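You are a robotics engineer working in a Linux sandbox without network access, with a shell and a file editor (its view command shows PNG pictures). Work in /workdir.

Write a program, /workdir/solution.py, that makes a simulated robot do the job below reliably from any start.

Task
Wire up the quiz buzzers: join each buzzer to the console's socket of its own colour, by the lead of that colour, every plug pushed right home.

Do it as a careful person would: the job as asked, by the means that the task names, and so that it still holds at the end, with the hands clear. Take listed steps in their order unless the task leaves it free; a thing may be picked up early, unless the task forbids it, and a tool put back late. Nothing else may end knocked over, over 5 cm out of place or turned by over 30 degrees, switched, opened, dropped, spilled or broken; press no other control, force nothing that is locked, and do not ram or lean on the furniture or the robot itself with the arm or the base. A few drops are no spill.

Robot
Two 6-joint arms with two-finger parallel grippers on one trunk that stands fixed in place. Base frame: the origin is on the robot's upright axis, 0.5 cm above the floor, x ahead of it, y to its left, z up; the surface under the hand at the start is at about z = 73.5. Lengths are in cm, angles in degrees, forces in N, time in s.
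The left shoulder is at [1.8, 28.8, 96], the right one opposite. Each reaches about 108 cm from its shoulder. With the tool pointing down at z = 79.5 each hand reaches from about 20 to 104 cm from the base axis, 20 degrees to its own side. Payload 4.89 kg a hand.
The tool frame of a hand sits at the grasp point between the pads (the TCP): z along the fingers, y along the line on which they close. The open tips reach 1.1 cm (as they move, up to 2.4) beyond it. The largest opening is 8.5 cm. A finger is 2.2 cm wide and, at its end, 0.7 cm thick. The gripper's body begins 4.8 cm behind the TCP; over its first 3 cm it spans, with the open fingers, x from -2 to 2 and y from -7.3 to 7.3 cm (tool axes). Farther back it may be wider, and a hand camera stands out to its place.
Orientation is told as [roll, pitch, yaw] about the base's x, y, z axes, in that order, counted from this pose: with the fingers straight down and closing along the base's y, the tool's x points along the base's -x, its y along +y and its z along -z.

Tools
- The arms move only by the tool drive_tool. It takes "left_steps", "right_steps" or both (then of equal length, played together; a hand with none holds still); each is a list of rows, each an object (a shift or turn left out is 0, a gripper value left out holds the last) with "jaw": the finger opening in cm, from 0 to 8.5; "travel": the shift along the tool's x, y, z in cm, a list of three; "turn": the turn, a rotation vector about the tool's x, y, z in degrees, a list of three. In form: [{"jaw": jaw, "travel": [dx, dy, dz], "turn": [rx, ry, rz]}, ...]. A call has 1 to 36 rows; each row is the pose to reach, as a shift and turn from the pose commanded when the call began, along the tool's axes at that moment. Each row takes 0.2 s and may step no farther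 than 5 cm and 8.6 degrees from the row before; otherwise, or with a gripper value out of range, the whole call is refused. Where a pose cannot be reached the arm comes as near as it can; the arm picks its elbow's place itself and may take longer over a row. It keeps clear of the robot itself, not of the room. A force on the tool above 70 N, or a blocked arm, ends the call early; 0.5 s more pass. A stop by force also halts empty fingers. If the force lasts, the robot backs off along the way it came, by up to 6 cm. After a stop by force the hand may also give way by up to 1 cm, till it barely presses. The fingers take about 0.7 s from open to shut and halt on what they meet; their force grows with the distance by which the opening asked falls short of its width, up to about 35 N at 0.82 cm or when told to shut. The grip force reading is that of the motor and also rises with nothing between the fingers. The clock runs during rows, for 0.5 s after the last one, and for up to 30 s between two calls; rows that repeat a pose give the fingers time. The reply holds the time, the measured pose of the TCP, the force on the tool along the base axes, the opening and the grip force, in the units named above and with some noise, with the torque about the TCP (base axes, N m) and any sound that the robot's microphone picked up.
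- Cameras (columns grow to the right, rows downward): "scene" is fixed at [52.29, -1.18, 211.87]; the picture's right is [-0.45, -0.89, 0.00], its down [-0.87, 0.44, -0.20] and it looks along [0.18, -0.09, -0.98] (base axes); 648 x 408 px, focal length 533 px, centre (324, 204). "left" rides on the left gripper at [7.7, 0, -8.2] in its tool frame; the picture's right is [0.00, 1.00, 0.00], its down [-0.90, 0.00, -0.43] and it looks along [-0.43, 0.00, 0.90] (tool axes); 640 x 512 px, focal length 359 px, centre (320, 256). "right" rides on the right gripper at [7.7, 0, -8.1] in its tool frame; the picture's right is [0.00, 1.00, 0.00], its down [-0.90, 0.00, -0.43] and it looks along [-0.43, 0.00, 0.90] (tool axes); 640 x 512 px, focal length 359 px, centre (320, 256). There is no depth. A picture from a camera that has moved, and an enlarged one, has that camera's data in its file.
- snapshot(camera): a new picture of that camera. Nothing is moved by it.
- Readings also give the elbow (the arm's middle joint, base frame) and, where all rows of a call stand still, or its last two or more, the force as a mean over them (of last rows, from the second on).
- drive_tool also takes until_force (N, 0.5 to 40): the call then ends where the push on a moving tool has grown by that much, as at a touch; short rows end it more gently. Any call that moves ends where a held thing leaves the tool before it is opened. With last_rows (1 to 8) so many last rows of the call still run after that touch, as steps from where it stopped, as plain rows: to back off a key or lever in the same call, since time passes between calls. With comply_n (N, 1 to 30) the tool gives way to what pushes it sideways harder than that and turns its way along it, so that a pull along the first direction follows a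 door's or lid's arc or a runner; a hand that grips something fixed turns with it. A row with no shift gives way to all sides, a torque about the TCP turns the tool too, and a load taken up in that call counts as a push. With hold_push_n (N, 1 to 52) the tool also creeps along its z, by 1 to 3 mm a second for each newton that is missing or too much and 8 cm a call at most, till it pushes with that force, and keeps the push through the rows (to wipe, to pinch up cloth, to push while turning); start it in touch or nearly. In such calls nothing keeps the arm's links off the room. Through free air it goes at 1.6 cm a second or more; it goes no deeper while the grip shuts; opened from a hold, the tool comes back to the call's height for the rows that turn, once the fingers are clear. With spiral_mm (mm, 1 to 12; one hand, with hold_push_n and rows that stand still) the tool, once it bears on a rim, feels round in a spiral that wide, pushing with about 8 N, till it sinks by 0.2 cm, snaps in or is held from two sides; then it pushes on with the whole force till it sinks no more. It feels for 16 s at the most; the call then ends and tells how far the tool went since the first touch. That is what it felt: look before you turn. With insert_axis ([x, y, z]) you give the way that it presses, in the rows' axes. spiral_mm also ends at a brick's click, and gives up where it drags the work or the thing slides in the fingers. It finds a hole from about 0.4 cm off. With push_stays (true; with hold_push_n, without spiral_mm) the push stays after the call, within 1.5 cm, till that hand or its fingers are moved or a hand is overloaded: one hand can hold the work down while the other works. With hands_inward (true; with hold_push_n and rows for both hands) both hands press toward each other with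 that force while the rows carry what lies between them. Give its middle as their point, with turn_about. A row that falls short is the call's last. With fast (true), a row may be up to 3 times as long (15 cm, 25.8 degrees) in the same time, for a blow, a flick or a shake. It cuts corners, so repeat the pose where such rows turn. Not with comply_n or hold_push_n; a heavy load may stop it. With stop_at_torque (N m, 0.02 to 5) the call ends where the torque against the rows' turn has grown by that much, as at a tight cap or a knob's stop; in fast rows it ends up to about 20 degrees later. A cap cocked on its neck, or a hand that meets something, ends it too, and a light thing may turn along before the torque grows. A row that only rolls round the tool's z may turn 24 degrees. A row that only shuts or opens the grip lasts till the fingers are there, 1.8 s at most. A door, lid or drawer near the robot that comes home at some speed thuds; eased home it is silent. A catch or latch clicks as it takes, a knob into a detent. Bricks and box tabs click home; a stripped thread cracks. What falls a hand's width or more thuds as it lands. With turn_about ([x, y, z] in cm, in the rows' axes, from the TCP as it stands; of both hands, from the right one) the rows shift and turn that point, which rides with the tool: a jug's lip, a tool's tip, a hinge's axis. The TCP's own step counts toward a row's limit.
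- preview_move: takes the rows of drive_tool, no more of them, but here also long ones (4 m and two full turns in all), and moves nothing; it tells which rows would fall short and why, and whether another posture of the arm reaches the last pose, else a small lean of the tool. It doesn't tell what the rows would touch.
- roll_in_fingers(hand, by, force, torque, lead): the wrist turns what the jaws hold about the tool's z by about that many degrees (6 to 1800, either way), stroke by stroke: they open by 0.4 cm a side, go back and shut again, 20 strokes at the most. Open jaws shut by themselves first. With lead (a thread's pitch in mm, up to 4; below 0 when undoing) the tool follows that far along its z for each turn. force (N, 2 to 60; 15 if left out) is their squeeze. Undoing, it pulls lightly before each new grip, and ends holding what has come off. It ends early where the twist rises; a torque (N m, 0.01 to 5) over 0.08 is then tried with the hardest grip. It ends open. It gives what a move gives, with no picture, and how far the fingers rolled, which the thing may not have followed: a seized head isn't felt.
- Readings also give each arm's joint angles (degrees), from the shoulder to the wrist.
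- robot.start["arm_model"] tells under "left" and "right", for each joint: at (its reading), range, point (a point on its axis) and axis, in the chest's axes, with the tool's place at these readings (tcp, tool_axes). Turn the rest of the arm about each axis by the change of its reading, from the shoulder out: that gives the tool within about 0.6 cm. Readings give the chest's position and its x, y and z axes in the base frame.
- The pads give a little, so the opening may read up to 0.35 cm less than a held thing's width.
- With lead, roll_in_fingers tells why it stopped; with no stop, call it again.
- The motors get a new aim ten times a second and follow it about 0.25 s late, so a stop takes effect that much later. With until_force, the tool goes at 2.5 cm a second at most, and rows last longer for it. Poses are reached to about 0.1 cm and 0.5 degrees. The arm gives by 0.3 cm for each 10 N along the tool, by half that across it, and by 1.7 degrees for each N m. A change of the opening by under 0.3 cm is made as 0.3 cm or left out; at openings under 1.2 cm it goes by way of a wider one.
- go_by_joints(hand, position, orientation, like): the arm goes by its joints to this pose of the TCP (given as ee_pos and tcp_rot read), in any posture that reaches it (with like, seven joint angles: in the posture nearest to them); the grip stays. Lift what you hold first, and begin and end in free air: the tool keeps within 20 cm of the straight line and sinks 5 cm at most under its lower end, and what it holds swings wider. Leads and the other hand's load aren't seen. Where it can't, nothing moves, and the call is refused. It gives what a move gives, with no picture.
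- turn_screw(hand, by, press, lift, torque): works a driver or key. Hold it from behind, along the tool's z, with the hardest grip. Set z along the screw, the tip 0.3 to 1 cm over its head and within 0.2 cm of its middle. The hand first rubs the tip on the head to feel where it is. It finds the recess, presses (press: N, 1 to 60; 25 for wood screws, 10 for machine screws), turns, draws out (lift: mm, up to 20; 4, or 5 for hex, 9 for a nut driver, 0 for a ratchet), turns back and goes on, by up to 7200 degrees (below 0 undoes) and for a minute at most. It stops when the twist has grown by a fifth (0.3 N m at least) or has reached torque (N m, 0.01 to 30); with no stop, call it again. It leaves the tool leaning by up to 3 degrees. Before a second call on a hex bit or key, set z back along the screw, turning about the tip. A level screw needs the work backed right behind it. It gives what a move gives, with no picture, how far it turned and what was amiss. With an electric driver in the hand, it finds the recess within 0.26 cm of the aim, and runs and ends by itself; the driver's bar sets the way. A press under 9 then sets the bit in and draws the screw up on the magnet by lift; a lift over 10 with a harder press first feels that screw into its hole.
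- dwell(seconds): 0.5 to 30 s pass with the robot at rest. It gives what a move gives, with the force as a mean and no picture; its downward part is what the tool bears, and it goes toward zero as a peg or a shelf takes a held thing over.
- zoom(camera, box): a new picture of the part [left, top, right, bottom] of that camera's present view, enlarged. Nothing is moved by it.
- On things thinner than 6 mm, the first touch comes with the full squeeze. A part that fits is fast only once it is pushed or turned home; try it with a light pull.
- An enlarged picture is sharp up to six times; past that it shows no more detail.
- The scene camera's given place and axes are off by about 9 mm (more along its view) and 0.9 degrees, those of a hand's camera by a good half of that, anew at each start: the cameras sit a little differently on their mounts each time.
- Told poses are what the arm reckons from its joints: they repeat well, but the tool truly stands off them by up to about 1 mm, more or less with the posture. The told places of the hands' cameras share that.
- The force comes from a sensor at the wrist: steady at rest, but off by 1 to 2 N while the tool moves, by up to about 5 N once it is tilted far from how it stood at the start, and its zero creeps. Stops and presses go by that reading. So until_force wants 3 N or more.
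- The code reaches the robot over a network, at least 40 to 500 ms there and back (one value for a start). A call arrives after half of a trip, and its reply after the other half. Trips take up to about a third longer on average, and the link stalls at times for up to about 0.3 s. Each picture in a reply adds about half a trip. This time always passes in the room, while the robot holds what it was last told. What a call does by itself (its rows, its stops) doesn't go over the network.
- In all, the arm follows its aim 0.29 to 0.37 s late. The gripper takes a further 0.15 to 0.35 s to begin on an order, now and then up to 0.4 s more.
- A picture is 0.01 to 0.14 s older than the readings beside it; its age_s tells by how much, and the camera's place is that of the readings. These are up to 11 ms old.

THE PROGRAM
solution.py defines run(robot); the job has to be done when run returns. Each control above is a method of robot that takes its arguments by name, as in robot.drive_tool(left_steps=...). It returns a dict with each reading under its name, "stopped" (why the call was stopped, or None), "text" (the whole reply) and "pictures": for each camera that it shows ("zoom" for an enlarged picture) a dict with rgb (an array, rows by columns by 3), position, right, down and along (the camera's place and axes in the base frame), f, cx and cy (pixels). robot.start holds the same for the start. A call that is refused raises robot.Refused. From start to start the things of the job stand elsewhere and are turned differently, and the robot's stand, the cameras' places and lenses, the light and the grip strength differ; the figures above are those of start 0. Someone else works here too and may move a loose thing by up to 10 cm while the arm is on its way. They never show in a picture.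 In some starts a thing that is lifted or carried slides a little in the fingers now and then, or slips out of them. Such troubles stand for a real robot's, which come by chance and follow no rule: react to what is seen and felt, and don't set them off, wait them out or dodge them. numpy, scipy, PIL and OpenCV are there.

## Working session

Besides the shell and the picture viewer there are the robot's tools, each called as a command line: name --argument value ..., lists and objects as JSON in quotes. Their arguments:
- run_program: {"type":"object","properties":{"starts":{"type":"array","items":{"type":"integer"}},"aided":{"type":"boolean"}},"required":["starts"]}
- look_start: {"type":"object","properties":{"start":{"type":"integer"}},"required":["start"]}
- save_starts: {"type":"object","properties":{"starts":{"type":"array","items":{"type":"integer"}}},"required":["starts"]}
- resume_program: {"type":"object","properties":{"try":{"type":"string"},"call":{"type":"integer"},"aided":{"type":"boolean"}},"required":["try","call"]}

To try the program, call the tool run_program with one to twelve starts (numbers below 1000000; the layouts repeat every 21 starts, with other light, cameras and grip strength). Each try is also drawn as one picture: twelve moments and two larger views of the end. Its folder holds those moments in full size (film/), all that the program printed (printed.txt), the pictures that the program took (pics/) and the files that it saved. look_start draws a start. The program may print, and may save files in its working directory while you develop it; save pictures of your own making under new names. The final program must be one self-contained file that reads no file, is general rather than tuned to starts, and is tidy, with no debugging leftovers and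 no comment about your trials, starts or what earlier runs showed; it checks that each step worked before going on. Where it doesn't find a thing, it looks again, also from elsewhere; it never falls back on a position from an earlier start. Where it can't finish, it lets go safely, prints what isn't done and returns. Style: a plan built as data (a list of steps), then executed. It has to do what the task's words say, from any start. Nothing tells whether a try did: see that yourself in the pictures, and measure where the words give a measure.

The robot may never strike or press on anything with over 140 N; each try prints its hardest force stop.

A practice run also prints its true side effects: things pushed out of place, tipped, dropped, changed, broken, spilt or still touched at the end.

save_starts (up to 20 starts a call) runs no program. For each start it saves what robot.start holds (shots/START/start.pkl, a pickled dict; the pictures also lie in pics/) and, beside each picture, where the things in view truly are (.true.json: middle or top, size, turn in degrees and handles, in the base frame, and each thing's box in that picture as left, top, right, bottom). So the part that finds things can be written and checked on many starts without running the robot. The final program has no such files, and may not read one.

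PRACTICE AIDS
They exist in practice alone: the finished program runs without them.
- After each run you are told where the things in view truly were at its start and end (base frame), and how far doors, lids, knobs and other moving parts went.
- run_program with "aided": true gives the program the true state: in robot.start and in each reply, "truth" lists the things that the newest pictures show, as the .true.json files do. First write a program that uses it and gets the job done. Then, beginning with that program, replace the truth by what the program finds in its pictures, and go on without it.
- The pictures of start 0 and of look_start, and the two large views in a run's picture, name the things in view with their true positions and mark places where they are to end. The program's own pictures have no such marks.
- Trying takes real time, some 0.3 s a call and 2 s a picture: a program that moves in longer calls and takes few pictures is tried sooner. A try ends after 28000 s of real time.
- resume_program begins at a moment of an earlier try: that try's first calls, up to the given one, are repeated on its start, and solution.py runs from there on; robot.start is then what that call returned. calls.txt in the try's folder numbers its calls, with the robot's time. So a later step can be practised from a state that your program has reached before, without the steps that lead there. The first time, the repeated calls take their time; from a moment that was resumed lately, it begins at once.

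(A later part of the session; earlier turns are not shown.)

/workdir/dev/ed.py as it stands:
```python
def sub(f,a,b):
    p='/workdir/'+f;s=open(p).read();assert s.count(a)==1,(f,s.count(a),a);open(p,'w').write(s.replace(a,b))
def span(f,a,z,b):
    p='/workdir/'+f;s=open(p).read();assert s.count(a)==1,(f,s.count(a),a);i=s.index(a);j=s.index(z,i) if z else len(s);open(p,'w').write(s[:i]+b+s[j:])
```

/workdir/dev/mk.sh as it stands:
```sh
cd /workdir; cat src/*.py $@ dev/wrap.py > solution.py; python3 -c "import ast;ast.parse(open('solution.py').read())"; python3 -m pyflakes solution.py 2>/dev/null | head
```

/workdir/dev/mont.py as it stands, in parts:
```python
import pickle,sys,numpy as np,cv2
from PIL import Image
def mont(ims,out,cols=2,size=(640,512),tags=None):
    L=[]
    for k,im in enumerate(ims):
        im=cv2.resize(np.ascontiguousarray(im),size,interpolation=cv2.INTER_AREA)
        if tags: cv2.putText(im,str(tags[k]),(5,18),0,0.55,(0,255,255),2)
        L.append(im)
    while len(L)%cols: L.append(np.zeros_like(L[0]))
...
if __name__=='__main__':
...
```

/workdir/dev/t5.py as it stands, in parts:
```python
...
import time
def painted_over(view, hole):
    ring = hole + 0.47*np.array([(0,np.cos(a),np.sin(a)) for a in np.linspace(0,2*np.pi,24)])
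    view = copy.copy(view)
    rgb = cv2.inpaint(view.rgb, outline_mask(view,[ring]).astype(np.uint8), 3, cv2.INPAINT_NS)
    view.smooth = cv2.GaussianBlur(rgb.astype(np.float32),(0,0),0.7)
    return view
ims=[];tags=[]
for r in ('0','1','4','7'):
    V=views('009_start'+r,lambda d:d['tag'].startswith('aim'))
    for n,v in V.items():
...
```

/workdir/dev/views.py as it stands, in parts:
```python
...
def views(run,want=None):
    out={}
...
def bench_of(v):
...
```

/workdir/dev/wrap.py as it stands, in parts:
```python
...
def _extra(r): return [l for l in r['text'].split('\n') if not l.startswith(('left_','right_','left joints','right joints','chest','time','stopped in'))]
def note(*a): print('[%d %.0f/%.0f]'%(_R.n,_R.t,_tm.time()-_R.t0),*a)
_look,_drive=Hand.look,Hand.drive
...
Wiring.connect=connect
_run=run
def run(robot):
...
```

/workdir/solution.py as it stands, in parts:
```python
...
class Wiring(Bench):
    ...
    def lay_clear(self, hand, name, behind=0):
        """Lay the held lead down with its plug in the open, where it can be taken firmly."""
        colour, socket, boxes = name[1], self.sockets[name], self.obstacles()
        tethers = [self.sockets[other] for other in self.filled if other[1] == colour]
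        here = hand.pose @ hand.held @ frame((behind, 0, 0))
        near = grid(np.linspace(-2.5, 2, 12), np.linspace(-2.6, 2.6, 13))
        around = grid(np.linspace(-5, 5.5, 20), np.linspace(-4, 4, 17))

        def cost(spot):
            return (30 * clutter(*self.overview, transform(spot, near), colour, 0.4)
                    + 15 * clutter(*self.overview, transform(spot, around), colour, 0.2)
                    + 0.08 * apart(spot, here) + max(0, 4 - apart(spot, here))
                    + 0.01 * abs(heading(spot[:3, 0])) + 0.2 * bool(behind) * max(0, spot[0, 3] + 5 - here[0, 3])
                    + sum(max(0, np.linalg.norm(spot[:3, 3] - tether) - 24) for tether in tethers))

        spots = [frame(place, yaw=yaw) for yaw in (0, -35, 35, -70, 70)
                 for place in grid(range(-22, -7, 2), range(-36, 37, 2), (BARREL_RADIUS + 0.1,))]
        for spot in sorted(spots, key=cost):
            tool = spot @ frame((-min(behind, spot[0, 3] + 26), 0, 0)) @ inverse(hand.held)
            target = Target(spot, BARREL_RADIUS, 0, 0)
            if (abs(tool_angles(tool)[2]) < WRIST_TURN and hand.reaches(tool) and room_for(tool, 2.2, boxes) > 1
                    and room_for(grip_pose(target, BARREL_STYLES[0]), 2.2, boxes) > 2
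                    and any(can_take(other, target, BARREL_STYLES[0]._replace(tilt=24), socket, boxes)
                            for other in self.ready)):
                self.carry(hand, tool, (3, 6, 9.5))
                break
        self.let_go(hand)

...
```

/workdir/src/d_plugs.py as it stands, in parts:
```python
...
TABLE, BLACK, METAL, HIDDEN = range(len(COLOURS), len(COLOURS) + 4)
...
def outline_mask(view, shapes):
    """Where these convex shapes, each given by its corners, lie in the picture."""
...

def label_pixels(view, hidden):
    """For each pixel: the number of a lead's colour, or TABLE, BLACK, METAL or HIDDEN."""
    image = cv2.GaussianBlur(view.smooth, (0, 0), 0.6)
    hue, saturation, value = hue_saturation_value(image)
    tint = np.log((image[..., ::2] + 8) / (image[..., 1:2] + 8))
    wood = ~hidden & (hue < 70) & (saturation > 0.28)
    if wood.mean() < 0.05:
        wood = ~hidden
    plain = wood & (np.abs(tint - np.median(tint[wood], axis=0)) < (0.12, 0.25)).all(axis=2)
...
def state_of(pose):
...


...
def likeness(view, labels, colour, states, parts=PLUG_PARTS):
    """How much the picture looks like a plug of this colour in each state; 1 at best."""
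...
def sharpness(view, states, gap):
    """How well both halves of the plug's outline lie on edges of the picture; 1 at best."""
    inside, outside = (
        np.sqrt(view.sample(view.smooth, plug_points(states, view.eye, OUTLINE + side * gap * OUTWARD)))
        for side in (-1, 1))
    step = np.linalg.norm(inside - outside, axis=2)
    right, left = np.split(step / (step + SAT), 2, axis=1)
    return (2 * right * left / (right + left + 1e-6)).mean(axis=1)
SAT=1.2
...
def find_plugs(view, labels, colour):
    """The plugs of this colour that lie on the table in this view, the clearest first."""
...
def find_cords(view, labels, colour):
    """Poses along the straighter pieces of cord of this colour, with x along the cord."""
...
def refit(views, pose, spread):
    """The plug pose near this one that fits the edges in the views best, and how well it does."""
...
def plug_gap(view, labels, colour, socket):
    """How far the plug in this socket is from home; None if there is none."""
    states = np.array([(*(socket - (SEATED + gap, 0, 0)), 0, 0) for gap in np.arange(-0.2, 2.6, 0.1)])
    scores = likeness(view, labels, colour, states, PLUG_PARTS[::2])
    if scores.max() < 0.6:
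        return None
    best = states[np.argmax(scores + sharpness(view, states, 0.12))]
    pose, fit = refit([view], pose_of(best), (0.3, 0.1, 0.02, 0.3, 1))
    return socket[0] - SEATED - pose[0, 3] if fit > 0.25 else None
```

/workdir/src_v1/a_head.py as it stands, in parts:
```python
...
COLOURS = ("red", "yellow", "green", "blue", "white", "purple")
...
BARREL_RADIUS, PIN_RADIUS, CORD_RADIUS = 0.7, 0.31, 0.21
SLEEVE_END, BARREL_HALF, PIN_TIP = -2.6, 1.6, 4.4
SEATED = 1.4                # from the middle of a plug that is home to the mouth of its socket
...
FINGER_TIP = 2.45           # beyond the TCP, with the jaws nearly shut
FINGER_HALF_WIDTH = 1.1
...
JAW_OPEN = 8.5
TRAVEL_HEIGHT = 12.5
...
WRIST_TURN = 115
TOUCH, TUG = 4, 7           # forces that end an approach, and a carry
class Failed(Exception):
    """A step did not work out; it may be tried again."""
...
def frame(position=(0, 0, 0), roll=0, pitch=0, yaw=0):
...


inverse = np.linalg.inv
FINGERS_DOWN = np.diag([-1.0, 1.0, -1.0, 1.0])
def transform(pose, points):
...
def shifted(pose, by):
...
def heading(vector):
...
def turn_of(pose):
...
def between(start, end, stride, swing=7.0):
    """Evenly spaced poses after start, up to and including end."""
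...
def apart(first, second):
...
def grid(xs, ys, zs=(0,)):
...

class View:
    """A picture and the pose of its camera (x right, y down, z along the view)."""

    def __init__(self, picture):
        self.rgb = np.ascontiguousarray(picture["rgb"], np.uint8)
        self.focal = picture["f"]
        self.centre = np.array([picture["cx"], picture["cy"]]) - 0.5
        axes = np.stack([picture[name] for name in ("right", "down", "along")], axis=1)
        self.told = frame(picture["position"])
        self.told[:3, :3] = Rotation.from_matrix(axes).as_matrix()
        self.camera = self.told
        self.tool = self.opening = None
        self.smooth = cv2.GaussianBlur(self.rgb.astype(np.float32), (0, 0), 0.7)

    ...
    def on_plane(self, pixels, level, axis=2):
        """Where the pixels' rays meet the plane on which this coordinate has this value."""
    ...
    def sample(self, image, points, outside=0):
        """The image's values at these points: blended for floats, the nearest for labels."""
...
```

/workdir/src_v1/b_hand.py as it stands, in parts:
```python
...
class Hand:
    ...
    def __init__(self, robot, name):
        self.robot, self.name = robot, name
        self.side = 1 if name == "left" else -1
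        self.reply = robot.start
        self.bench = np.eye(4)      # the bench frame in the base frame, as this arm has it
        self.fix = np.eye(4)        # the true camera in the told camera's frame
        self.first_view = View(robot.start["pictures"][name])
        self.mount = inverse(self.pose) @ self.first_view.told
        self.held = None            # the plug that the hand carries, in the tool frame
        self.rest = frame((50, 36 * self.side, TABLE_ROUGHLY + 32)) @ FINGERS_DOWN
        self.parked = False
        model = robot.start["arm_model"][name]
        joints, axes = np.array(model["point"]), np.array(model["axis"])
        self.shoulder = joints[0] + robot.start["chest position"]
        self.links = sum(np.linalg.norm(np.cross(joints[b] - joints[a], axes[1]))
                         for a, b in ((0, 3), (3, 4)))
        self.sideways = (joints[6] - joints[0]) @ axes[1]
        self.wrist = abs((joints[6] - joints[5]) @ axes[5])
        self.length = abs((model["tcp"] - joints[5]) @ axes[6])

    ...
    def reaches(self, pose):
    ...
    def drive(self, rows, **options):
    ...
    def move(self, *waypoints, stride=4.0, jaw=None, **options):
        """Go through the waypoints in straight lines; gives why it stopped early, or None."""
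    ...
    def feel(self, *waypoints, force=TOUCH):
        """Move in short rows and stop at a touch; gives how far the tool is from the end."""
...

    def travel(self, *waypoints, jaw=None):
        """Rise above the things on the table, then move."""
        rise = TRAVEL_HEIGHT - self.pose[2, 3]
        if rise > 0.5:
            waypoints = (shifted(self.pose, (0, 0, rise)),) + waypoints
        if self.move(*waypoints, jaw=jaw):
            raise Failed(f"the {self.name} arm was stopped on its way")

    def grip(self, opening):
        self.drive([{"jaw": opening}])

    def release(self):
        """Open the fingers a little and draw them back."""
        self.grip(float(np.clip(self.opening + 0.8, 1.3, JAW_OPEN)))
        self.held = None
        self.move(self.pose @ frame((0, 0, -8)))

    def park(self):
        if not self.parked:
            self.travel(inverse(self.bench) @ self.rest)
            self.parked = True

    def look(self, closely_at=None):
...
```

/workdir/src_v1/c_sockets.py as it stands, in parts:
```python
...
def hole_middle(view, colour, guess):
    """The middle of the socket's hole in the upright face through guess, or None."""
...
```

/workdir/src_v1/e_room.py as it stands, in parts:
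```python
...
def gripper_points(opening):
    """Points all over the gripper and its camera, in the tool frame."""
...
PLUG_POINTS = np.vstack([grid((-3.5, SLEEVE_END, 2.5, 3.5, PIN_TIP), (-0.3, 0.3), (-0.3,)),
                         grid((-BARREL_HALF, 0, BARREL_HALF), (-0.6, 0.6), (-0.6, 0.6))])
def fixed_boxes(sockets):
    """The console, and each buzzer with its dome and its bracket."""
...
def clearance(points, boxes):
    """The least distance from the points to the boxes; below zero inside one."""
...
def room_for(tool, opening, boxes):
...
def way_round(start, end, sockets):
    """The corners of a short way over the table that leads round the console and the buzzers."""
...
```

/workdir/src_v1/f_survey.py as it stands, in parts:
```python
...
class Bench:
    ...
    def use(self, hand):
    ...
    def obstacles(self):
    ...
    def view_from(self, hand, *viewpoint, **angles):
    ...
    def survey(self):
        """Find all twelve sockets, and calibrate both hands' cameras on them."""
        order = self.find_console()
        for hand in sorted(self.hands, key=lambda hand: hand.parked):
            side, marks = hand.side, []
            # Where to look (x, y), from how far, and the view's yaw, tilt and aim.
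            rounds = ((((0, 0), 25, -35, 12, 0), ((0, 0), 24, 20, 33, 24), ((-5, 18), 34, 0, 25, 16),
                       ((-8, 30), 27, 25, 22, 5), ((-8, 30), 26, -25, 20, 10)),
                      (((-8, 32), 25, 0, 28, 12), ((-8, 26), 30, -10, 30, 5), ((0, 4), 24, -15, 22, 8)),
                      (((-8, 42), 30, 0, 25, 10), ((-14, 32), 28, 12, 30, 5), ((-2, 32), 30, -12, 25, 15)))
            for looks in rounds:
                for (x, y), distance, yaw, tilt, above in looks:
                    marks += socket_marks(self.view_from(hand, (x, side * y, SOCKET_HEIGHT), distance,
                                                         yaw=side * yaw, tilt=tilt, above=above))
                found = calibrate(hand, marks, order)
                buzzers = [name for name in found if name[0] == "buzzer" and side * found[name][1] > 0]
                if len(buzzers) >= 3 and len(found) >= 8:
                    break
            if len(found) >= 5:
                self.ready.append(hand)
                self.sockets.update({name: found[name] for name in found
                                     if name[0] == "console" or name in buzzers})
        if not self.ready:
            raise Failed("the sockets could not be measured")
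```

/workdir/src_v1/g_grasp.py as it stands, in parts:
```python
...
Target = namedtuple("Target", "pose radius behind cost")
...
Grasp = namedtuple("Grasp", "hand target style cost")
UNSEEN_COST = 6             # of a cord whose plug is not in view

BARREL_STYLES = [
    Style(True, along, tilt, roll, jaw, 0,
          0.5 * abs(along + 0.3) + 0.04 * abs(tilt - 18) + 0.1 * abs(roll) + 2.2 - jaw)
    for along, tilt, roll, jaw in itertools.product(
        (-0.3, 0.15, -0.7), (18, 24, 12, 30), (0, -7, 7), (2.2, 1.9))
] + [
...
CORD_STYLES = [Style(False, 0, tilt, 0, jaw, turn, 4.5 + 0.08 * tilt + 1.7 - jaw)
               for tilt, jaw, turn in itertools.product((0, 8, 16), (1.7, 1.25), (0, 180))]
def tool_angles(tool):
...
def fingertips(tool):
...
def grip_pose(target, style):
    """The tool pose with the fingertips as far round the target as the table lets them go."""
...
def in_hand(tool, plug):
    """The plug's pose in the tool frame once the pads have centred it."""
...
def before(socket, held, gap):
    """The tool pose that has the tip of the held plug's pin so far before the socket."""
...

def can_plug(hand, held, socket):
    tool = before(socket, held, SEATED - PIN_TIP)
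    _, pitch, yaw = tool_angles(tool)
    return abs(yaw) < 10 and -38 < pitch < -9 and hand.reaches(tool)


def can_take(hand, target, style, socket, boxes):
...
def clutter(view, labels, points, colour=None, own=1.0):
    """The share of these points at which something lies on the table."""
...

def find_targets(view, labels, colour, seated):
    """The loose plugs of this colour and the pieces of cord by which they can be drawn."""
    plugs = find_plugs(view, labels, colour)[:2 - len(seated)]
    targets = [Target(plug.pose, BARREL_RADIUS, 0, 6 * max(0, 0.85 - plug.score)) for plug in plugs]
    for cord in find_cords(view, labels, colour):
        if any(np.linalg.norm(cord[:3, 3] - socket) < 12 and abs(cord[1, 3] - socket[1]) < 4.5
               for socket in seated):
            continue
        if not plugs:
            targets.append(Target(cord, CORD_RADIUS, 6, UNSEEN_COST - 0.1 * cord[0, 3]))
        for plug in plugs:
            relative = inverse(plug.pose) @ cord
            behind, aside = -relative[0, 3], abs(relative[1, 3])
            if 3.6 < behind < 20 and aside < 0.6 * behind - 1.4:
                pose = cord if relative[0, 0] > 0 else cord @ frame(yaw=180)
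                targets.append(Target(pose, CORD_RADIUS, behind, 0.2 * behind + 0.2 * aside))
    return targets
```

View /workdir/out/a.png

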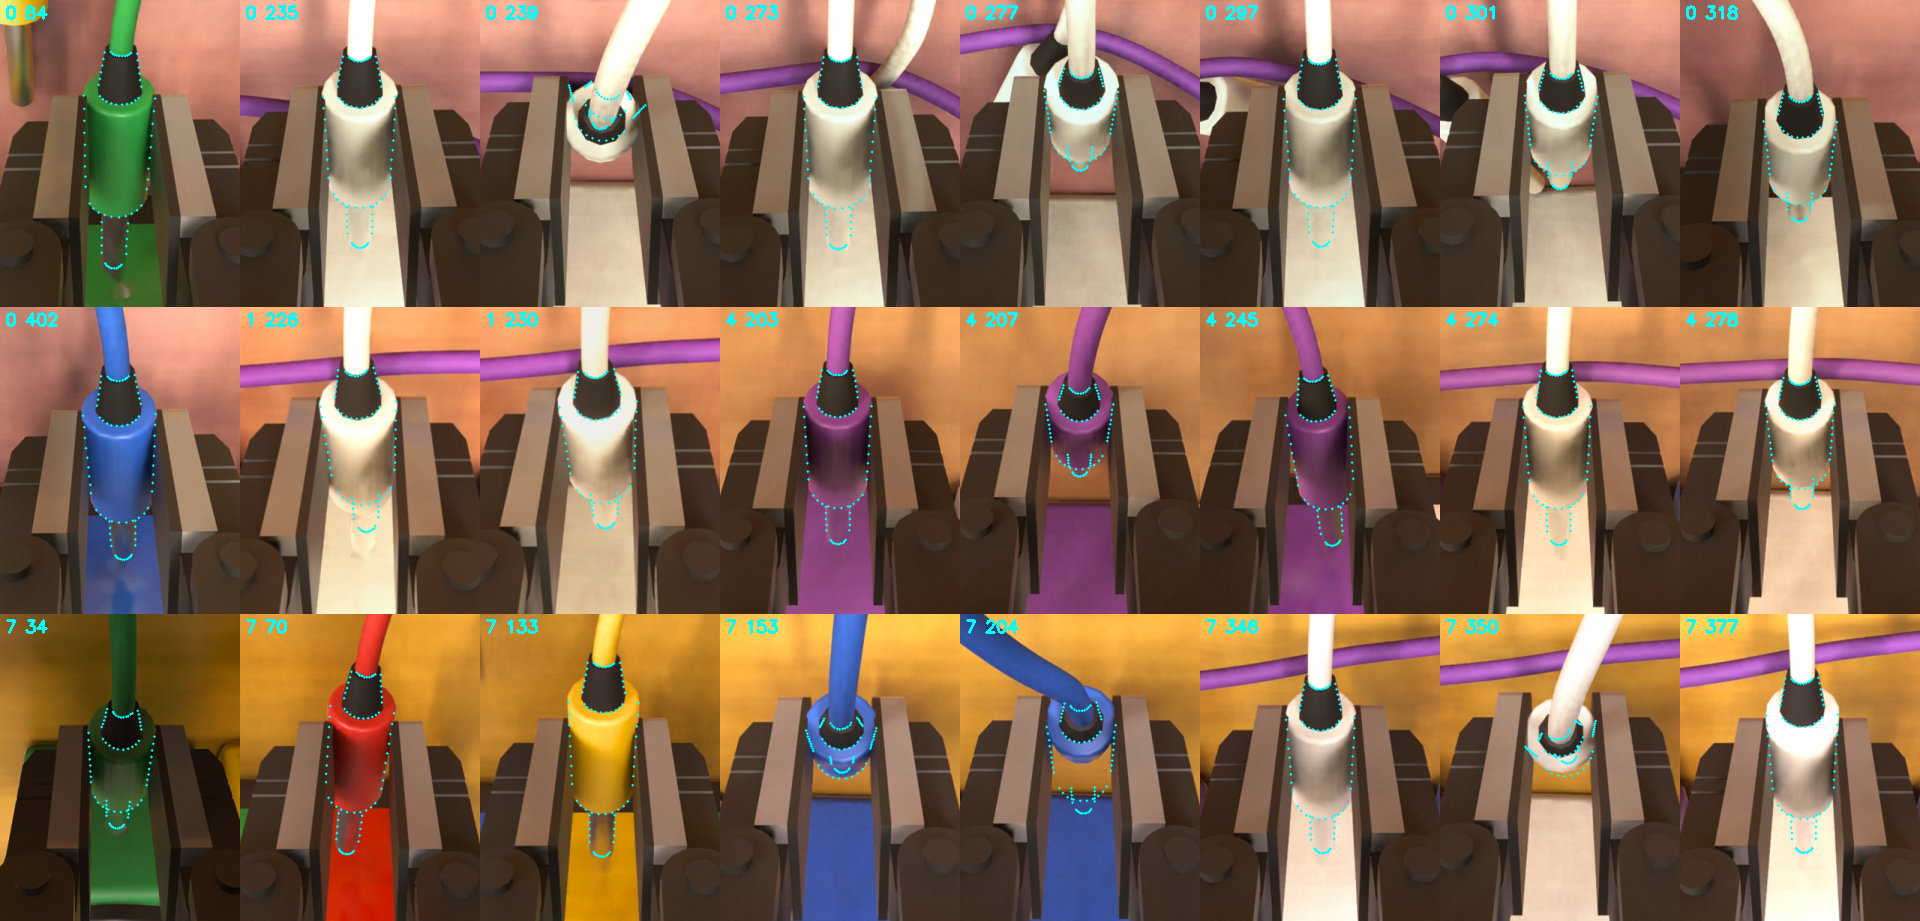

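```bash
cd /workdir/dev && python3 - <<'EOF'
from ed import *
sub('src/d_plugs.py','step + SAT','step + 1.2')
sub('src/d_plugs.py','SAT=1.2\n','\n')
sub('src/d_plugs.py','if fit > 0.25 else None','if fit > 0.3 else None')
sub('src/d_plugs.py','def label_pixels(','''def painted_over(view, hole):
    """The view without this hole, whose bright rim is easily taken for the tip of a pin."""
    rim = [hole + 0.47 * frame(roll=angle)[:3, 1] for angle in range(0, 360, 15)]
    view = copy.copy(view)
    view.smooth = smoothed(cv2.inpaint(view.rgb, np.uint8(outline_mask(view, [rim])), 3, cv2.INPAINT_NS))
    return view


def label_pixels(''')
sub('src/a_head.py','cv2.GaussianBlur(self.rgb.astype(np.float32), (0, 0), 0.7)','smoothed(self.rgb)')
sub('src/a_head.py','class View:','''def smoothed(rgb):
    return cv2.GaussianBlur(rgb.astype(np.float32), (0, 0), 0.7)


class View:''')

# ---- hand
sub('src/b_hand.py','''        self.parked = False
        model''','''        self.parked = False
        self.wary = False           # a cord may hang on the hand since it was down among them
        self.boxes = []             # the fixed things
        model''')
span('src/b_hand.py','    def travel(self','    def grip(','''    def travel(self, *waypoints, jaw=None):
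        """Rise above the things on the table, then move.

        Where a cord holds the hand back, it returns and steps aside before it tries again.
        """
        for swerve in (0, 0, 70, -70, 180, 0):
            start = self.pose
            rise = max(TRAVEL_HEIGHT - start[2, 3], 0)
            risen = start @ frame((0, 0, rise / start[2, 2]))
            self.wary |= rise > 5.5
            guard = {"until_force": TUG} if self.wary else {}
            caught_low = rise > 0.5 and self.move(risen, **guard)
            if not caught_low and not self.move(*waypoints, jaw=jaw, **guard):
                self.wary &= self.pose[2, 3] < 22
                return
            aside = frame(yaw=heading(self.force) + swerve)[:3, 0] * (2 if rise > 0.5 else 6)
            self.move(*([] if caught_low else [risen]), start, stride=1.0)
            if room_for(shifted(start, aside), self.opening, self.boxes) > 0.3:
                self.feel(shifted(start, aside))
        raise Failed(f"the {self.name} arm was stopped on its way")

''')
span('src/b_hand.py','    def release(self','    def park(','''    def release(self):
        self.grip(float(np.clip(self.opening + 0.8, 1.3, JAW_OPEN)))
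        self.held = None

''')
sub('src/f_survey.py','''        if not self.ready:
            raise Failed("the sockets could not be measured")
''','''        if not self.ready:
            raise Failed("the sockets could not be measured")
        for hand in self.hands:
            hand.boxes = fixed_boxes(self.sockets)
''')

# ---- grasps
span('src/g_grasp.py','def find_targets(',None,'''def find_targets(view, labels, colour, seated, outward):
    """The loose plugs of this colour and the pieces of cord by which they can be drawn.

    Of two loose plugs the one that lies farther outward comes first, or the cord would loop.
    """
    plugs = find_plugs(view, labels, colour)[:2 - len(seated)]
    costs = [WRONG_END_COST * any(outward * (other.pose[1, 3] - plug.pose[1, 3]) > 0.8 for other in plugs)
             for plug in plugs]
    targets = [Target(plug.pose, BARREL_RADIUS, 0, cost + 6 * max(0, 0.85 - plug.score))
               for plug, cost in zip(plugs, costs)]
    for cord in find_cords(view, labels, colour):
        if any(np.linalg.norm(cord[:3, 3] - socket) < 12 and abs(cord[1, 3] - socket[1]) < 4.5
               for socket in seated):
            continue
        leads = []
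        for plug, cost in zip(plugs, costs):
            relative = inverse(plug.pose) @ cord
            behind, aside = -relative[0, 3], abs(relative[1, 3])
            if 3.6 < behind < 20 and aside < 0.6 * behind - 1.4:
                pose = cord if relative[0, 0] > 0 else cord @ frame(yaw=180)
                leads.append((aside, Target(pose, CORD_RADIUS, behind, cost + 0.2 * (behind + aside))))
        if leads:
            targets.append(min(leads, key=lambda lead: lead[0])[1])
        elif not plugs:
            targets.append(Target(cord, CORD_RADIUS, 6, UNSEEN_COST - 0.1 * cord[0, 3]))
    return targets


''')
sub('src/g_grasp.py','''UNSEEN_COST = 6             # of a cord whose plug is not in view
''','''UNSEEN_COST = 6             # of a cord whose plug is not in view
WRONG_END_COST = 9
''')
EOF
cat > /workdir/src/h_job.py <<'EOF'
# ---------------------------------------------------------------- the job

STAND_OFF = 1.8
HOME_GAP = 0.2
# Where to look for a lead: x, y toward the side of its buzzer, and from how far.
SEARCH = ((-24, 17, 36), (-6, 20, 30), (-22, 34, 32), (-19, -15, 34), (-30, 12, 28), (-6, -20, 30))


class Wiring(Bench):
    """The steps of the job."""

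    def __init__(self, robot):
        super().__init__(robot)
        self.tried = set()      # sockets that may hold a plug
        self.checked = set()    # sockets seen filled since a lead was last handled
        self.missed = []        # places where a grasp did not work
        self.overview = None    # the last wide view and its labels

    def hand_cost(self, hand, place):
        spare = hand.spare(frame(place, pitch=-18) @ FINGERS_DOWN)
        return 0.1 * max(0, 7 - spare) + 0.1 * hand.parked - 0.004 * hand.side * place[1]

    def hand_for(self, place):
        return min(self.ready, key=lambda hand: self.hand_cost(hand, place))

    def side_of(self, colour):
        return np.sign(self.sockets["buzzer", colour][1])

    def tethers(self, colour):
        return [self.sockets[name] for name in self.filled if name[1] == colour]

    def best_grasp(self, name, view, labels):
        """The cheapest grasp in this view that brings a plug nearer to the socket, or None."""
        (kind, colour), socket, boxes = name, self.sockets[name], self.obstacles()
        outward = self.side_of(colour) * (1 if kind == "buzzer" else -1)
        hand_costs = {hand: self.hand_cost(hand, socket) for hand in self.ready}
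        grasps = []
        for target in find_targets(view, labels, colour, self.tethers(colour), outward):
            crowd = functools.cache(functools.partial(crowding, view, labels, colour, target))
            for style in BARREL_STYLES if target.radius == BARREL_RADIUS else CORD_STYLES:
                place = transform(target.pose, (style.along, 0, 0))
                misses = sum(np.linalg.norm((place - missed)[:2]) < 1.0 for missed in self.missed)
                cost = target.cost + style.cost + crowd(style.along, style.jaw) + 2.5 * misses
                grasps += [Grasp(hand, target, style, cost + hand_costs[hand]) for hand in self.ready]
        return next((grasp for grasp in sorted(grasps, key=lambda grasp: grasp.cost)
                     if can_take(grasp.hand, grasp.target, grasp.style, socket, boxes)), None)

    def choose_grasp(self, name):
        """Look for the lead, then look at the chosen place from close above."""
        found = []
        for attempt, (x, y, distance) in enumerate(SEARCH):
            place = np.array([x, self.side_of(name[1]) * y, 0])
            hand = self.hand_for(place if attempt else self.sockets[name])
            view = self.view_from(hand, place, distance, above=24)
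            labels = self.labels(view, self.obstacles())
            if not attempt:
                self.overview = view, labels
            found += filter(None, [self.best_grasp(name, view, labels)])
            if found and found[-1].target.cost < UNSEEN_COST - 1 + 2.5 * attempt:
                break
        grasp = min(found, key=lambda grasp: grasp.cost, default=None)
        for _ in range(3):
            if grasp is None:
                break
            aimed, (x, y, _) = grasp, grasp.target.pose[:3, 3]
            view = self.view_from(aimed.hand, (min(x, -3), y, 0), 22, above=21)
            labels = self.labels(view, self.obstacles())
            grasp = self.best_grasp(name, view, labels)
            if grasp and grasp.hand is aimed.hand and apart(grasp.target.pose, aimed.target.pose) < 4.5:
                return grasp, view, labels
        if found:
            self.missed.append(aimed.target.pose[:3, 3])
        raise Failed("no plug was found that can be taken")

    def take(self, name):
        """Close the fingers on the lead, as near to the plug for this socket as there is room."""
        grasp, top_view, top_labels = self.choose_grasp(name)
        hand, target, style, _ = grasp
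        boxes, tool = self.obstacles(), grip_pose(target, style)
        hand.travel(tool @ frame((0, 0, -11)), tool @ frame((0, 0, -5)), jaw=style.jaw)
        if target.radius == BARREL_RADIUS:
            view = hand.look()
            pose, _ = refit([top_view, view], target.pose, (0.25, 0.15, 0.25, 5, 2))
            if likeness(view, self.labels(view, boxes), name[1], state_of(pose)[None])[0] < 0.4:
                self.missed.append(target.pose[:3, 3])
                raise Failed("the plug is no longer where it was")
            if room_for(grip_pose(target._replace(pose=pose), style), style.jaw, boxes) > 0.1:
                target = target._replace(pose=pose)
                tool = grip_pose(target, style)
        self.missed.append(transform(target.pose, (style.along, 0, 0)))
        self.close_on(hand, tool, style.jaw, 2 * target.radius - 0.4, 2 * target.radius + 0.12)
        self.missed.pop()
        hand.held = in_hand(hand.pose, target.pose)
        if target.radius == BARREL_RADIUS and pin_covered(top_view, top_labels, target.pose, boxes):
            drawn = shifted(hand.pose, (0, 0, 0.5) - 3.5 * target.pose[:3, 0] * (1, 1, 0))
            if all(room_for(pose, 1.4, boxes) > 0.25 for pose in between(hand.pose, drawn, 1)):
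                hand.feel(drawn, force=TUG)
        return grasp

    def close_on(self, hand, tool, jaw, thinnest, thickest):
        """Lower the open fingers to this pose and shut them on something of such a width."""
        self.checked.clear()
        short = hand.feel(tool @ frame((0, 0, -4)), tool)
        if 0.3 < short < 1.6 and room_for(tool, jaw + 1, self.obstacles()) > 0.1:
            hand.grip(jaw + 1)
            hand.grip(jaw)
            short = hand.feel(tool)
        if short > 0.5:
            raise Failed("something is in the way of the fingers")
        hand.grip(0)
        if not thinnest < hand.opening < thickest:
            hand.release()
            raise Failed("the fingers did not close on the lead")

    def carry(self, hand, goal, heights):
        """Lift what the hand holds, bring it round the fixed things and lower it to the goal."""
        start, boxes, width = hand.pose, self.obstacles(), hand.opening
        way = way_round(fingertips(start), fingertips(goal), self.sockets)
        covered = np.r_[0, np.cumsum(np.linalg.norm(np.diff(way, axis=0), axis=1))]
        first, last = tool_angles(start), tool_angles(goal)
        parts = np.linspace(0, 1, int(max(covered[-1] / 1.3, abs(last - first).max() / 6)) + 2)
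        points = np.vstack([gripper_points(1.4), transform(hand.held, PLUG_POINTS)])
        for height in heights:
            poses = [frame([np.interp(part * covered[-1], covered, axis) for axis in (way + (0, 0, height)).T],
                           *(first + part * (last - first))) @ FINGERS_DOWN @ frame((0, 0, -FINGER_TIP))
                     for part in parts]
            if all(clearance(transform(pose, points), boxes) > 0.6 for pose in poses):
                break
        stopped = hand.move(*poses, goal, stride=1.5, until_force=TUG)
        if hand.opening < 0.7 * width:
            raise Failed("the lead slipped out of the fingers")
        if stopped and apart(hand.pose, goal) > 1.0:
            reached = np.argmin([apart(hand.pose, pose) for pose in poses])
            hand.move(poses[reached - 2] if reached > 2 else shifted(start, (0, 0, 0.5)), stride=1.0)
            raise Failed("the lead was caught on its way")

    def lay_clear(self, hand, name, behind=0, wanted=None):
        """Lay the held lead down with its plug in the open, where it can be taken firmly."""
        colour, socket, boxes = name[1], self.sockets[name], self.obstacles()
        here, tethers = hand.pose @ hand.held @ frame((behind, 0, 0)), self.tethers(colour)
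        loose = sorted(find_plugs(*self.overview, colour)[:2], key=lambda plug: apart(plug.pose, here))
        other_ends = tethers or [plug.pose[:3, 3] for plug in loose[1:]]
        near = grid(np.linspace(-2.5, 2, 12), np.linspace(-2.6, 2.6, 13))
        around = grid(np.linspace(-5, 5.5, 20), np.linspace(-4, 4, 17))

        def cost(spot):
            total = (30 * clutter(*self.overview, transform(spot, near), colour, 0.4 * (wanted is None))
                     + 15 * clutter(*self.overview, transform(spot, around), colour, 0.2 * (wanted is None))
                     + sum(max(0, np.linalg.norm(spot[:3, 3] - tether) - 24) for tether in tethers)
                     + sum(max(0, 3 - np.sign(here[1, 3] - y) * (spot[1, 3] - y)) for _, y, _ in other_ends))
            if wanted is not None:
                return total + 0.5 * apart(spot, wanted) + 0.03 * abs(turn_of(inverse(wanted) @ spot)[2])
            return (total + 0.08 * apart(spot, here) + max(0, 4 - apart(spot, here))
                    + 0.01 * abs(heading(spot[:3, 0])) + 0.2 * bool(behind) * max(0, spot[0, 3] + 5 - here[0, 3]))

        spots = [frame(place, yaw=yaw) for yaw in (0, -30, 30, -60, 60)
                 for place in grid(range(-24, -7, 2), range(-36, 37, 2), (BARREL_RADIUS + 0.1,))]
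        for spot in sorted(spots, key=cost):
            tool = setting_down(spot @ frame((-min(behind, spot[0, 3] + 27), 0, 0)), hand.held)
            target = Target(spot, BARREL_RADIUS, 0, 0)
            if (abs(tool_angles(tool)[2]) < WRIST_TURN and hand.reaches(tool) and room_for(tool, 2.2, boxes) > 1
                    and room_for(grip_pose(target, BARREL_STYLES[0]), 2.2, boxes) > 2
                    and clearance(transform(spot, PLUG_POINTS), boxes) > 1
                    and any(can_take(other, target, BARREL_STYLES[0]._replace(tilt=24), socket, boxes)
                            for other in self.ready)):
                self.carry(hand, shifted(tool, (0, 0, 0.6)), (3, 6, 9.5))
                break
        self.let_go(hand)

    def let_go(self, hand):
        """Put down what the hand holds, off the fixed things."""
        if hand.held is None:
            return
        points = transform(hand.pose, np.vstack([gripper_points(2.2), transform(hand.held, PLUG_POINTS)]))
        down = np.array([0, 0, min(0.3 - points[:, 2].min(), 0)])
        for aside in sorted(grid(range(-12, 1, 2), range(-6, 7, 2)), key=np.linalg.norm):
            if hand.opening > 0.05 and all(clearance(points + step, self.obstacles()) > 0.2 for step in
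                                           (aside / 2, aside, aside + down / 2, aside + down)):
                hand.feel(shifted(hand.pose, aside), shifted(hand.pose, aside + down))
                break
        hand.release()

    def aim(self, hand, name):
        """Measure how the plug sits in the fingers; gives the hole as this hand sees it."""
        socket = self.sockets[name]
        view = hand.look(closely_at=(hand.pose @ hand.held)[:3, 3] + (0.8, 0, 0))
        hole = hole_middle(view, name[1], socket)
        if hole is None or np.linalg.norm(hole - socket) > 0.3:
            hole = socket
        view, guess = painted_over(view, hole), view.tool @ hand.held
        guesses = ([guess @ frame(pitch=pitch) for pitch in (0, -24, -12, 12, 24, 36)]
                   + [guess @ frame(slid) for slid in ((-0.8, 0, 0), (0.8, 0, 0), (0, 0, 0.5), (0, 0, -0.5))])
        fits = [refit([view], pose, (0.4, 0.12, 0.25, 4, 2.5)) for pose in guesses]
        pose, fit = max(fits, key=lambda result: result[1] + 0.04 * (result is fits[0]))
        if fit < 0.4:
            raise Failed("the plug cannot be made out in the fingers")
        hand.held = inverse(view.tool) @ pose
        tool = before(socket, hand.held, SEATED - PIN_TIP + 1)
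        if not -42 < tool_angles(tool)[1] < 0 or room_for(tool, 1.4, self.obstacles()) < 0:
            raise Failed("the plug has slid in the fingers")
        return hole

    def insert(self, hand, name):
        """Ease the pin into the hole, aiming anew wherever it meets the face."""
        for offset in ((0, 0, 0), (0, 0, 0), (0, 0, 0.25), (0, 0, -0.25), (0, 0.25, 0), (0, -0.25, 0)):
            hole = self.aim(hand, name) + offset
            self.tried.add(name)
            gaps = np.r_[1.0, np.linspace(0.4, -0.4, 8), np.linspace(-0.6, -1.6, 5)]
            if hand.feel(*(before(hole, hand.held, gap) for gap in gaps), force=TUG) < 1.0:
                return
            hand.move(before(hole, hand.held, STAND_OFF), stride=0.5)
        raise Failed("the pin did not find the hole")

    def push_home(self, hand, gap):
        if hand.name == "left":
            hand.drive([{}] * 14, hold_push_n=48, insert_axis=hand.pose[0, :3].tolist())
        else:
            hand.move(shifted(hand.pose, (gap + 1.3, 0, 0)), stride=0.13, until_force=40)
        hand.move(shifted(hand.pose, (-0.05, 0, 0)))
        hand.release()

    def push_again(self, name, gap):
        """Push a plug that sticks part way in its socket home, from behind its barrel."""
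        socket = self.sockets[name]
        hand = self.use(self.hand_for(socket))
        sleeve = socket - (SEATED + gap + BARREL_HALF + FINGER_HALF_WIDTH + 0.35, 0, 0)
        tool = frame(sleeve, pitch=-8) @ FINGERS_DOWN @ frame((0, 0, 0.9 - FINGER_TIP))
        hand.travel(tool @ frame((0, 0, -8)), tool @ frame((0, 0, -5)), jaw=2.0)
        self.close_on(hand, tool, 2.0, 0.1, 1.55)
        self.push_home(hand, gap + 0.35)

    def inspect(self, name):
        """Look at a socket and note whether it is filled; gives its plug's gap, None if empty."""
        socket, gaps = self.sockets[name], []
        hand = self.hand_for(socket)
        for yaw, tilt, above in ((0, 15, 14), (25, 18, 8), (-25, 18, 8)):
            view = self.view_from(hand, socket - (3, 0, 0), 20, yaw=yaw, tilt=tilt, above=above)
            gap = plug_gap(view, self.labels(view, []), name[1], socket)
            if gap is not None and gap < HOME_GAP:
                self.filled.add(name)
                self.checked.add(name)
                return gap
            gaps += [] if gap is None else [gap]
        self.filled.discard(name)
        return float(np.median(gaps)) if len(gaps) > 1 else None

    def connect(self, name):
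        """Get a plug of the socket's colour home in it."""
        if name not in self.sockets:
            raise Failed("the socket was not found")
        gap = self.inspect(name) if name in self.tried - self.checked else None
        if name in self.filled:
            return
        if gap is not None:
            self.push_again(name, gap)
        else:
            self.tried.discard(name)
            self.fetch_and_insert(name)
        self.inspect(name)
        if name not in self.filled:
            raise Failed("the plug is not home")
        self.missed.clear()

    def fetch_and_insert(self, name):
        for _ in range(3):
            hand, target, style, _ = self.take(name)
            if style.firm:
                break
            self.lay_clear(hand, name, target.behind)
        else:
            raise Failed("the plug does not come to lie in the open")
        self.carry(hand, before(self.sockets[name], hand.held, STAND_OFF), (6.5, 9.5))
        try:
            self.insert(hand, name)
        except Failed:
            if hand.opening > BARREL_RADIUS:
                self.lay_clear(hand, name)
            raise
        self.push_home(hand, self.sockets[name][0] - SEATED - (hand.pose @ hand.held)[0, 3])

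    def set_aside(self, name):
        """Lay the free plug of a lead before the place where other leads will be strung."""
        colour = name[1]
        if ("buzzer", colour) in self.filled and name not in self.filled:
            side = self.side_of(colour)
            wanted = frame(self.sockets["buzzer", colour] * (1, 1, 0) - (14, 8 * side, 0), yaw=-60 * side)
            hand, target, _, _ = self.take(name)
            self.lay_clear(hand, name, target.behind, wanted)

    def withdraw(self):
        for hand in self.hands:
            hand.park()


EOF
cat > /workdir/src/i_plan.py <<'EOF'
# ---------------------------------------------------------------- the plan

Step = namedtuple("Step", "action arguments tries")


def wiring_plan(sockets):
    """The steps, in an order in which finished leads cover none of the plugs still to be taken.

    On each side the lead of the nearest buzzer goes first and has its other plug set aside;
    then the console's sockets are filled from the outside in.  At the end all sockets are gone
    over again, and what is not home is mended.
    """
    plan = []
    for side in (1, -1):
        colours = sorted((colour for (kind, colour), place in sockets.items()
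                          if kind == "buzzer" and side * place[1] > 0 and ("console", colour) in sockets),
                         key=lambda colour: side * sockets["buzzer", colour][1])
        for colour in colours[:1]:
            plan += [Step(Wiring.connect, [("buzzer", colour)], 8),
                     Step(Wiring.set_aside, [("console", colour)], 3)]
        for colour in sorted(colours, key=lambda colour: -side * sockets["console", colour][1]):
            kinds = ("console",) if colour == colours[0] else ("buzzer", "console")
            plan += [Step(Wiring.connect, [(kind, colour)], 8) for kind in kinds]
    names = sorted((name for name in sockets if ("buzzer", name[1]) in sockets), key=lambda name: sockets[name][1])
    return plan + 2 * [Step(Wiring.connect, [name], 4) for name in names] + [Step(Wiring.withdraw, [], 3)]


def execute(job, plan):
    for step in plan:
        for _ in range(step.tries):
            try:
                for hand in job.ready:
                    job.let_go(hand)
                step.action(job, *step.arguments)
                break
            except Failed as reason:
                print(step.action.__name__, *itertools.chain(*step.arguments), "-", reason)


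def run(robot):
    job = Wiring(robot)
    execute(job, [Step(Wiring.survey, [], 3)])
    execute(job, wiring_plan(job.sockets))
    undone = [f"{colour} {kind} plug" for colour in COLOURS for kind in ("buzzer", "console")
              if (kind, colour) not in job.filled]
    print("Not home: " + ", ".join(undone) if undone else "All twelve plugs are home.")
EOF
cd /workdir/dev && python3 - <<'EOF'
from ed import *
sub('src/g_grasp.py','def find_targets(','''def pin_covered(view, labels, plug, boxes):
    """Whether a cord lies across the plug's pin, or something stands over it."""
    strips = [transform(plug, grid(np.linspace(2, PIN_TIP, 14), (side * 0.55, side * 0.8))) for side in (-1, 1)]
    crossed = all(np.sum(view.sample(labels, strip, HIDDEN) < TABLE) > 1 for strip in strips)
    return crossed or clearance(np.vstack(strips) + (0, 0, 2.5), boxes) < 0


def find_targets(''')
sub('dev/wrap.py',"def note(*a): print('[%d %.0f/%.0f]'%(_R.n,_R.t,_tm.time()-_R.t0),*a)","""_print=print
def note(*a):
    with open('log.txt','a') as f: _print('[%d %.0f/%.0f]'%(_R.n,_R.t,_tm.time()-_R.t0),*a,file=f)
def print(*a): note('!!!',*a);_print(_R.n,*a)""")
sub('dev/wrap.py',"_run=run","""_sa=Wiring.set_aside
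def set_aside(s,n): note('=== aside',n);_sa(s,n)
Wiring.set_aside=set_aside
_run=run""")
EOF
sh mk.sh; cat t4.py t2.py
```

```text
from views import *
import time
V=views('008_start0',lambda d:d['n'] in (77,93,110,63,35,80,96,113,61))
class R: start=pickle.load(open('/workdir/shots/0/start.pkl','rb'))
for n in (61,77,93,110,96,113):
    v=V[n];b=bench_of(v);L=b.labels(v,[])
    print(n,[(k,round(g,2)) for k,s in v.sockets.items() if (g:=plug_gap(v,L,k[1],s)) is not None])
ims=[]
for n,name in ((35,('buzzer','green')),(63,('buzzer','red')),(96,('console','green')),(113,('console','green'))):
    v=V[n];b=Wiring(R);b.sockets=v.sockets;b.filled=v.filled-{('buzzer','green')};b.ready=b.hands
    for h in b.hands:h.bench=v.bench
    t=time.time();L=b.labels(v,b.obstacles());r=b.best_grasp(name,v,L)
    print(n,r.hand.name,state_of(r.target.pose),r.target[1:],r.style,r.cost,time.time()-t)
    im=PAL[L]
    for tg in find_targets(v,L,name[1],[]):
        p=v.project(transform(tg.pose,[(0,0,0),(0,1,0)])).round().astype(int);cv2.line(im,tuple(p[0]),tuple(p[1]),(255,128,255))
    ims.append(im)
mont(ims,'/workdir/out/a.png')
print(way_round((3,-25),(-16,-39),v.sockets),way_round((-8,16),(-16,25.6),v.sockets),way_round((-17,16),(-6,2),v.sockets),len(gripper_points(1.4)))
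import sys,pickle,time
exec(''.join(open('/workdir/src/'+f).read() for f in ('a_head.py','b_hand.py','c_sockets.py','d_plugs.py')))
from mont import mont
from truth import truth
np.set_printoptions(precision=2,suppress=True,linewidth=160)
PAL=np.array([(255,0,0),(255,255,0),(0,200,0),(0,80,255),(255,255,255),(200,0,200),(90,70,50),(0,0,0),(0,200,200),(60,60,90)],np.uint8)
class Rb: pass
ims=[]
for i in (0,7,20):
    r=Rb();r.start=pickle.load(open(f'/workdir/shots/{i}/start.pkl','rb'))
    LL=pickle.load(open(f'/workdir/runs/006_start{i}/log.pkl','rb'))
    for name in ('left','right'):
        h=Hand(r,name);h.bench=frame((0,0,74))
        V=[h.place(View(l['pic'])) for l in LL if l['cam']==name]
        t=time.time()
        marks=[m for v in V[:7] for m in socket_marks(v)]
        row,order=console_row([m for m in marks if m.view is V[3]])
        h.bench=h.bench@row;[h.place(v) for v in V]
        S=calibrate(h,marks,order);[h.place(v) for v in V]
        print(i,name,order,len(S),h.fix[:3,3],h.bench[:3,3],[S[k][:2] for k in S if k[0]=='buzzer'],time.time()-t,h.links,h.sideways,h.spare(inverse(h.bench)@frame((81.45,-11.76,78.55),0,-.6,-13.7)@FINGERS_DOWN))
        boxes=[((0,-15,0),(10,15,8))]+[((-10,y-3,0),(-2,y+3,6.5)) for y in (25.6,32.4,39.2,-25.6,-32.4,-39.2)]
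        T=[(t['name'].split()[0],inverse(h.bench)@frame(t['centre'],yaw=t['yaw']+90)@frame((-.9,0,0))) for t in truth(i) if 'plug' in t['name']]
        for v in V[9:11]:
            hid=outline_mask(v,[corners(b) for b in boxes]);hid[310:,:200]=1;hid[310:,450:]=1
            t=time.time();lab=label_pixels(v,hid);t1=time.time()-t;im=PAL[lab];s=''
            for c in COLOURS:
                for p in find_plugs(v,lab,c):
                    a,b=v.project(transform(p.pose,[(-2.6,0,0),(4.4,0,0)])).astype(int);cv2.arrowedLine(im,tuple(a),tuple(b),(255,128,0),1)
                    e=[state_of(inverse(q)@p.pose) for n,q in T if n==c]
                    s+=' %s%.2f'%(c[0],p.score)
                    if e: e=min(e,key=lambda e:np.linalg.norm(e[:2]));s+='(%.2f %.2f %.0f)'%(e[0],e[1],e[4])
            print('  ',s,'%.2f %.2f'%(t1,time.time()-t));ims.append(im)
mont([ims[k] for k in (0,3,4,6,9,11)],'/workdir/out/a.png',2)
```

```bash
cd /workdir/dev && python3 - <<'EOF'
from ed import *
sub('src/g_grasp.py','def can_plug(','''def setting_down(spot, held):
    """The tool pose that has the held lead just over this spot, with the hand fairly upright."""
    roll, pitch, yaw = tool_angles(spot @ inverse(held))
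    tool = frame(roll=roll, pitch=np.clip(pitch, -35, 20), yaw=yaw) @ FINGERS_DOWN
    lowest = transform(tool, np.vstack([gripper_points(2.2), transform(held, PLUG_POINTS)]))[:, 2].min()
    return shifted(tool, np.r_[(spot - tool @ held)[:2, 3], 0.7 - lowest])


def can_plug(''')
sub('src/h_job.py','self.carry(hand, shifted(tool, (0, 0, 0.6)), (3, 6, 9.5))','self.carry(hand, tool, (3, 6, 9.5))')
EOF
cat > t6.py <<'EOF'
from views import *
for r in sys.argv[1:]:
    V=views(r,lambda d:'inspect' in d['tag']);s=''
    for n,v in V.items():
        c=v.on_plane(v.centre-(0,v.focal*np.tan(np.radians(11))),3.2)
        name,so=min(v.sockets.items(),key=lambda kv:np.linalg.norm(kv[1]-(3,0,0)-c))
        g=plug_gap(v,bench_of(v).labels(v,[]),name[1],so)
        s+=' %d%s%s:%s'%(n,name[0][0],name[1][0],'None' if g is None else '%.2f'%g)
    print(r,s)
EOF
python3 t6.py 009_start0 009_start1 009_start4 009_start7
cat > weak.py <<'EOF'
_ph=Wiring.push_home;_cnt=[0]
def _weak(s,hand,gap):
    if hand.held is not None:
        _cnt[0]+=1
        if _cnt[0] in (3,5,8,11):
            hand.feel(shifted(hand.pose,(0.5,0,0)),force=5);hand.release();return
    _ph(s,hand,gap)
Wiring.push_home=_weak
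EOF
sh mk.sh dev/weak.py
```

```text
009_start0  40bg:-0.10 56br:-0.03 74cr:0.02 104cg:-0.05 121by:-0.10 138cy:-0.14 165bb:0.02 182bp:None 184bp:None 186bp:None 188bp:None 190bp:None 192bp:None 208bp:0.01 225cp:-0.07 246bw:None 248bw:None 250bw:None 252bw:None 254bw:None 256bw:None 283bw:None 285bw:None 287bw:None 307bw:0.03 324cw:0.02 342bg:-0.08 344br:-0.04 347cr:-0.00 349cg:-0.00 352by:-0.07 355cy:-0.13 357bb:-0.00 359bp:0.04 361cp:-0.07 363bw:0.05 365cw:0.51 367cw:0.51 369cw:0.53 378cw:-0.12 408cb:-0.08
009_start1  42bg:0.02 59br:-0.05 86cr:-0.08 103cg:-0.10 120by:-0.12 137cy:-0.04 175bb:0.10 194bp:0.05 212cp:0.00 236bw:0.12 253cw:-0.08 308bg:-0.04 310br:-0.03 312cr:0.06 314cg:-0.02 316by:-0.07 318cy:-0.04 321bb:0.14 323bp:0.07 326cp:0.18 329bw:0.11 332cw:0.01 359cb:-0.08
009_start4  46bg:-0.10 62br:-0.06 79cr:0.00 160by:-0.08 177cy:-0.07 193bb:-0.01 212bp:None 214bp:None 216bp:None 232bp:-0.01 264cp:0.03 284bw:-0.01 300cw:-0.08 316cb:0.01 319bg:0.11 321br:-0.04 324cr:0.05 403cg:1.01 405cg:0.99 407cg:1.03 410by:-0.02 413cy:-0.03 415bb:0.03 417bp:-0.00 419cp:0.05 421bw:-0.06 423cw:-0.06 425cb:-0.03
009_start7  40bg:-0.04 56br:-0.01 89cr:0.01 105cg:0.01 122by:-0.01 139cy:-0.10 159bb:None 161bb:None 163bb:None 180bb:None 182bb:None 184bb:None 186bb:None 188bb:None 190bb:None 210bb:None 212bb:None 214bb:None 230bb:-0.03 247bp:None 249bp:None 251bp:None 253bp:None 255bp:None 257bp:None 308bp:-0.05 334cp:None 336cp:-0.03 357bw:None 359bw:None 361bw:None 363bw:None 365bw:None 367bw:None 384bw:0.31 386bw:0.25 388bw:0.26 390bw:0.27 392bw:0.30 394bw:0.26 402bw:-0.06 433cw:0.07 486bg:-0.03 488br:0.02 491cr:-0.00 493cg:0.02 496by:-0.00 499cy:-0.01 501bb:0.01 503bp:-0.00 505cp:-0.01 507bw:-0.01 509cw:0.09
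```

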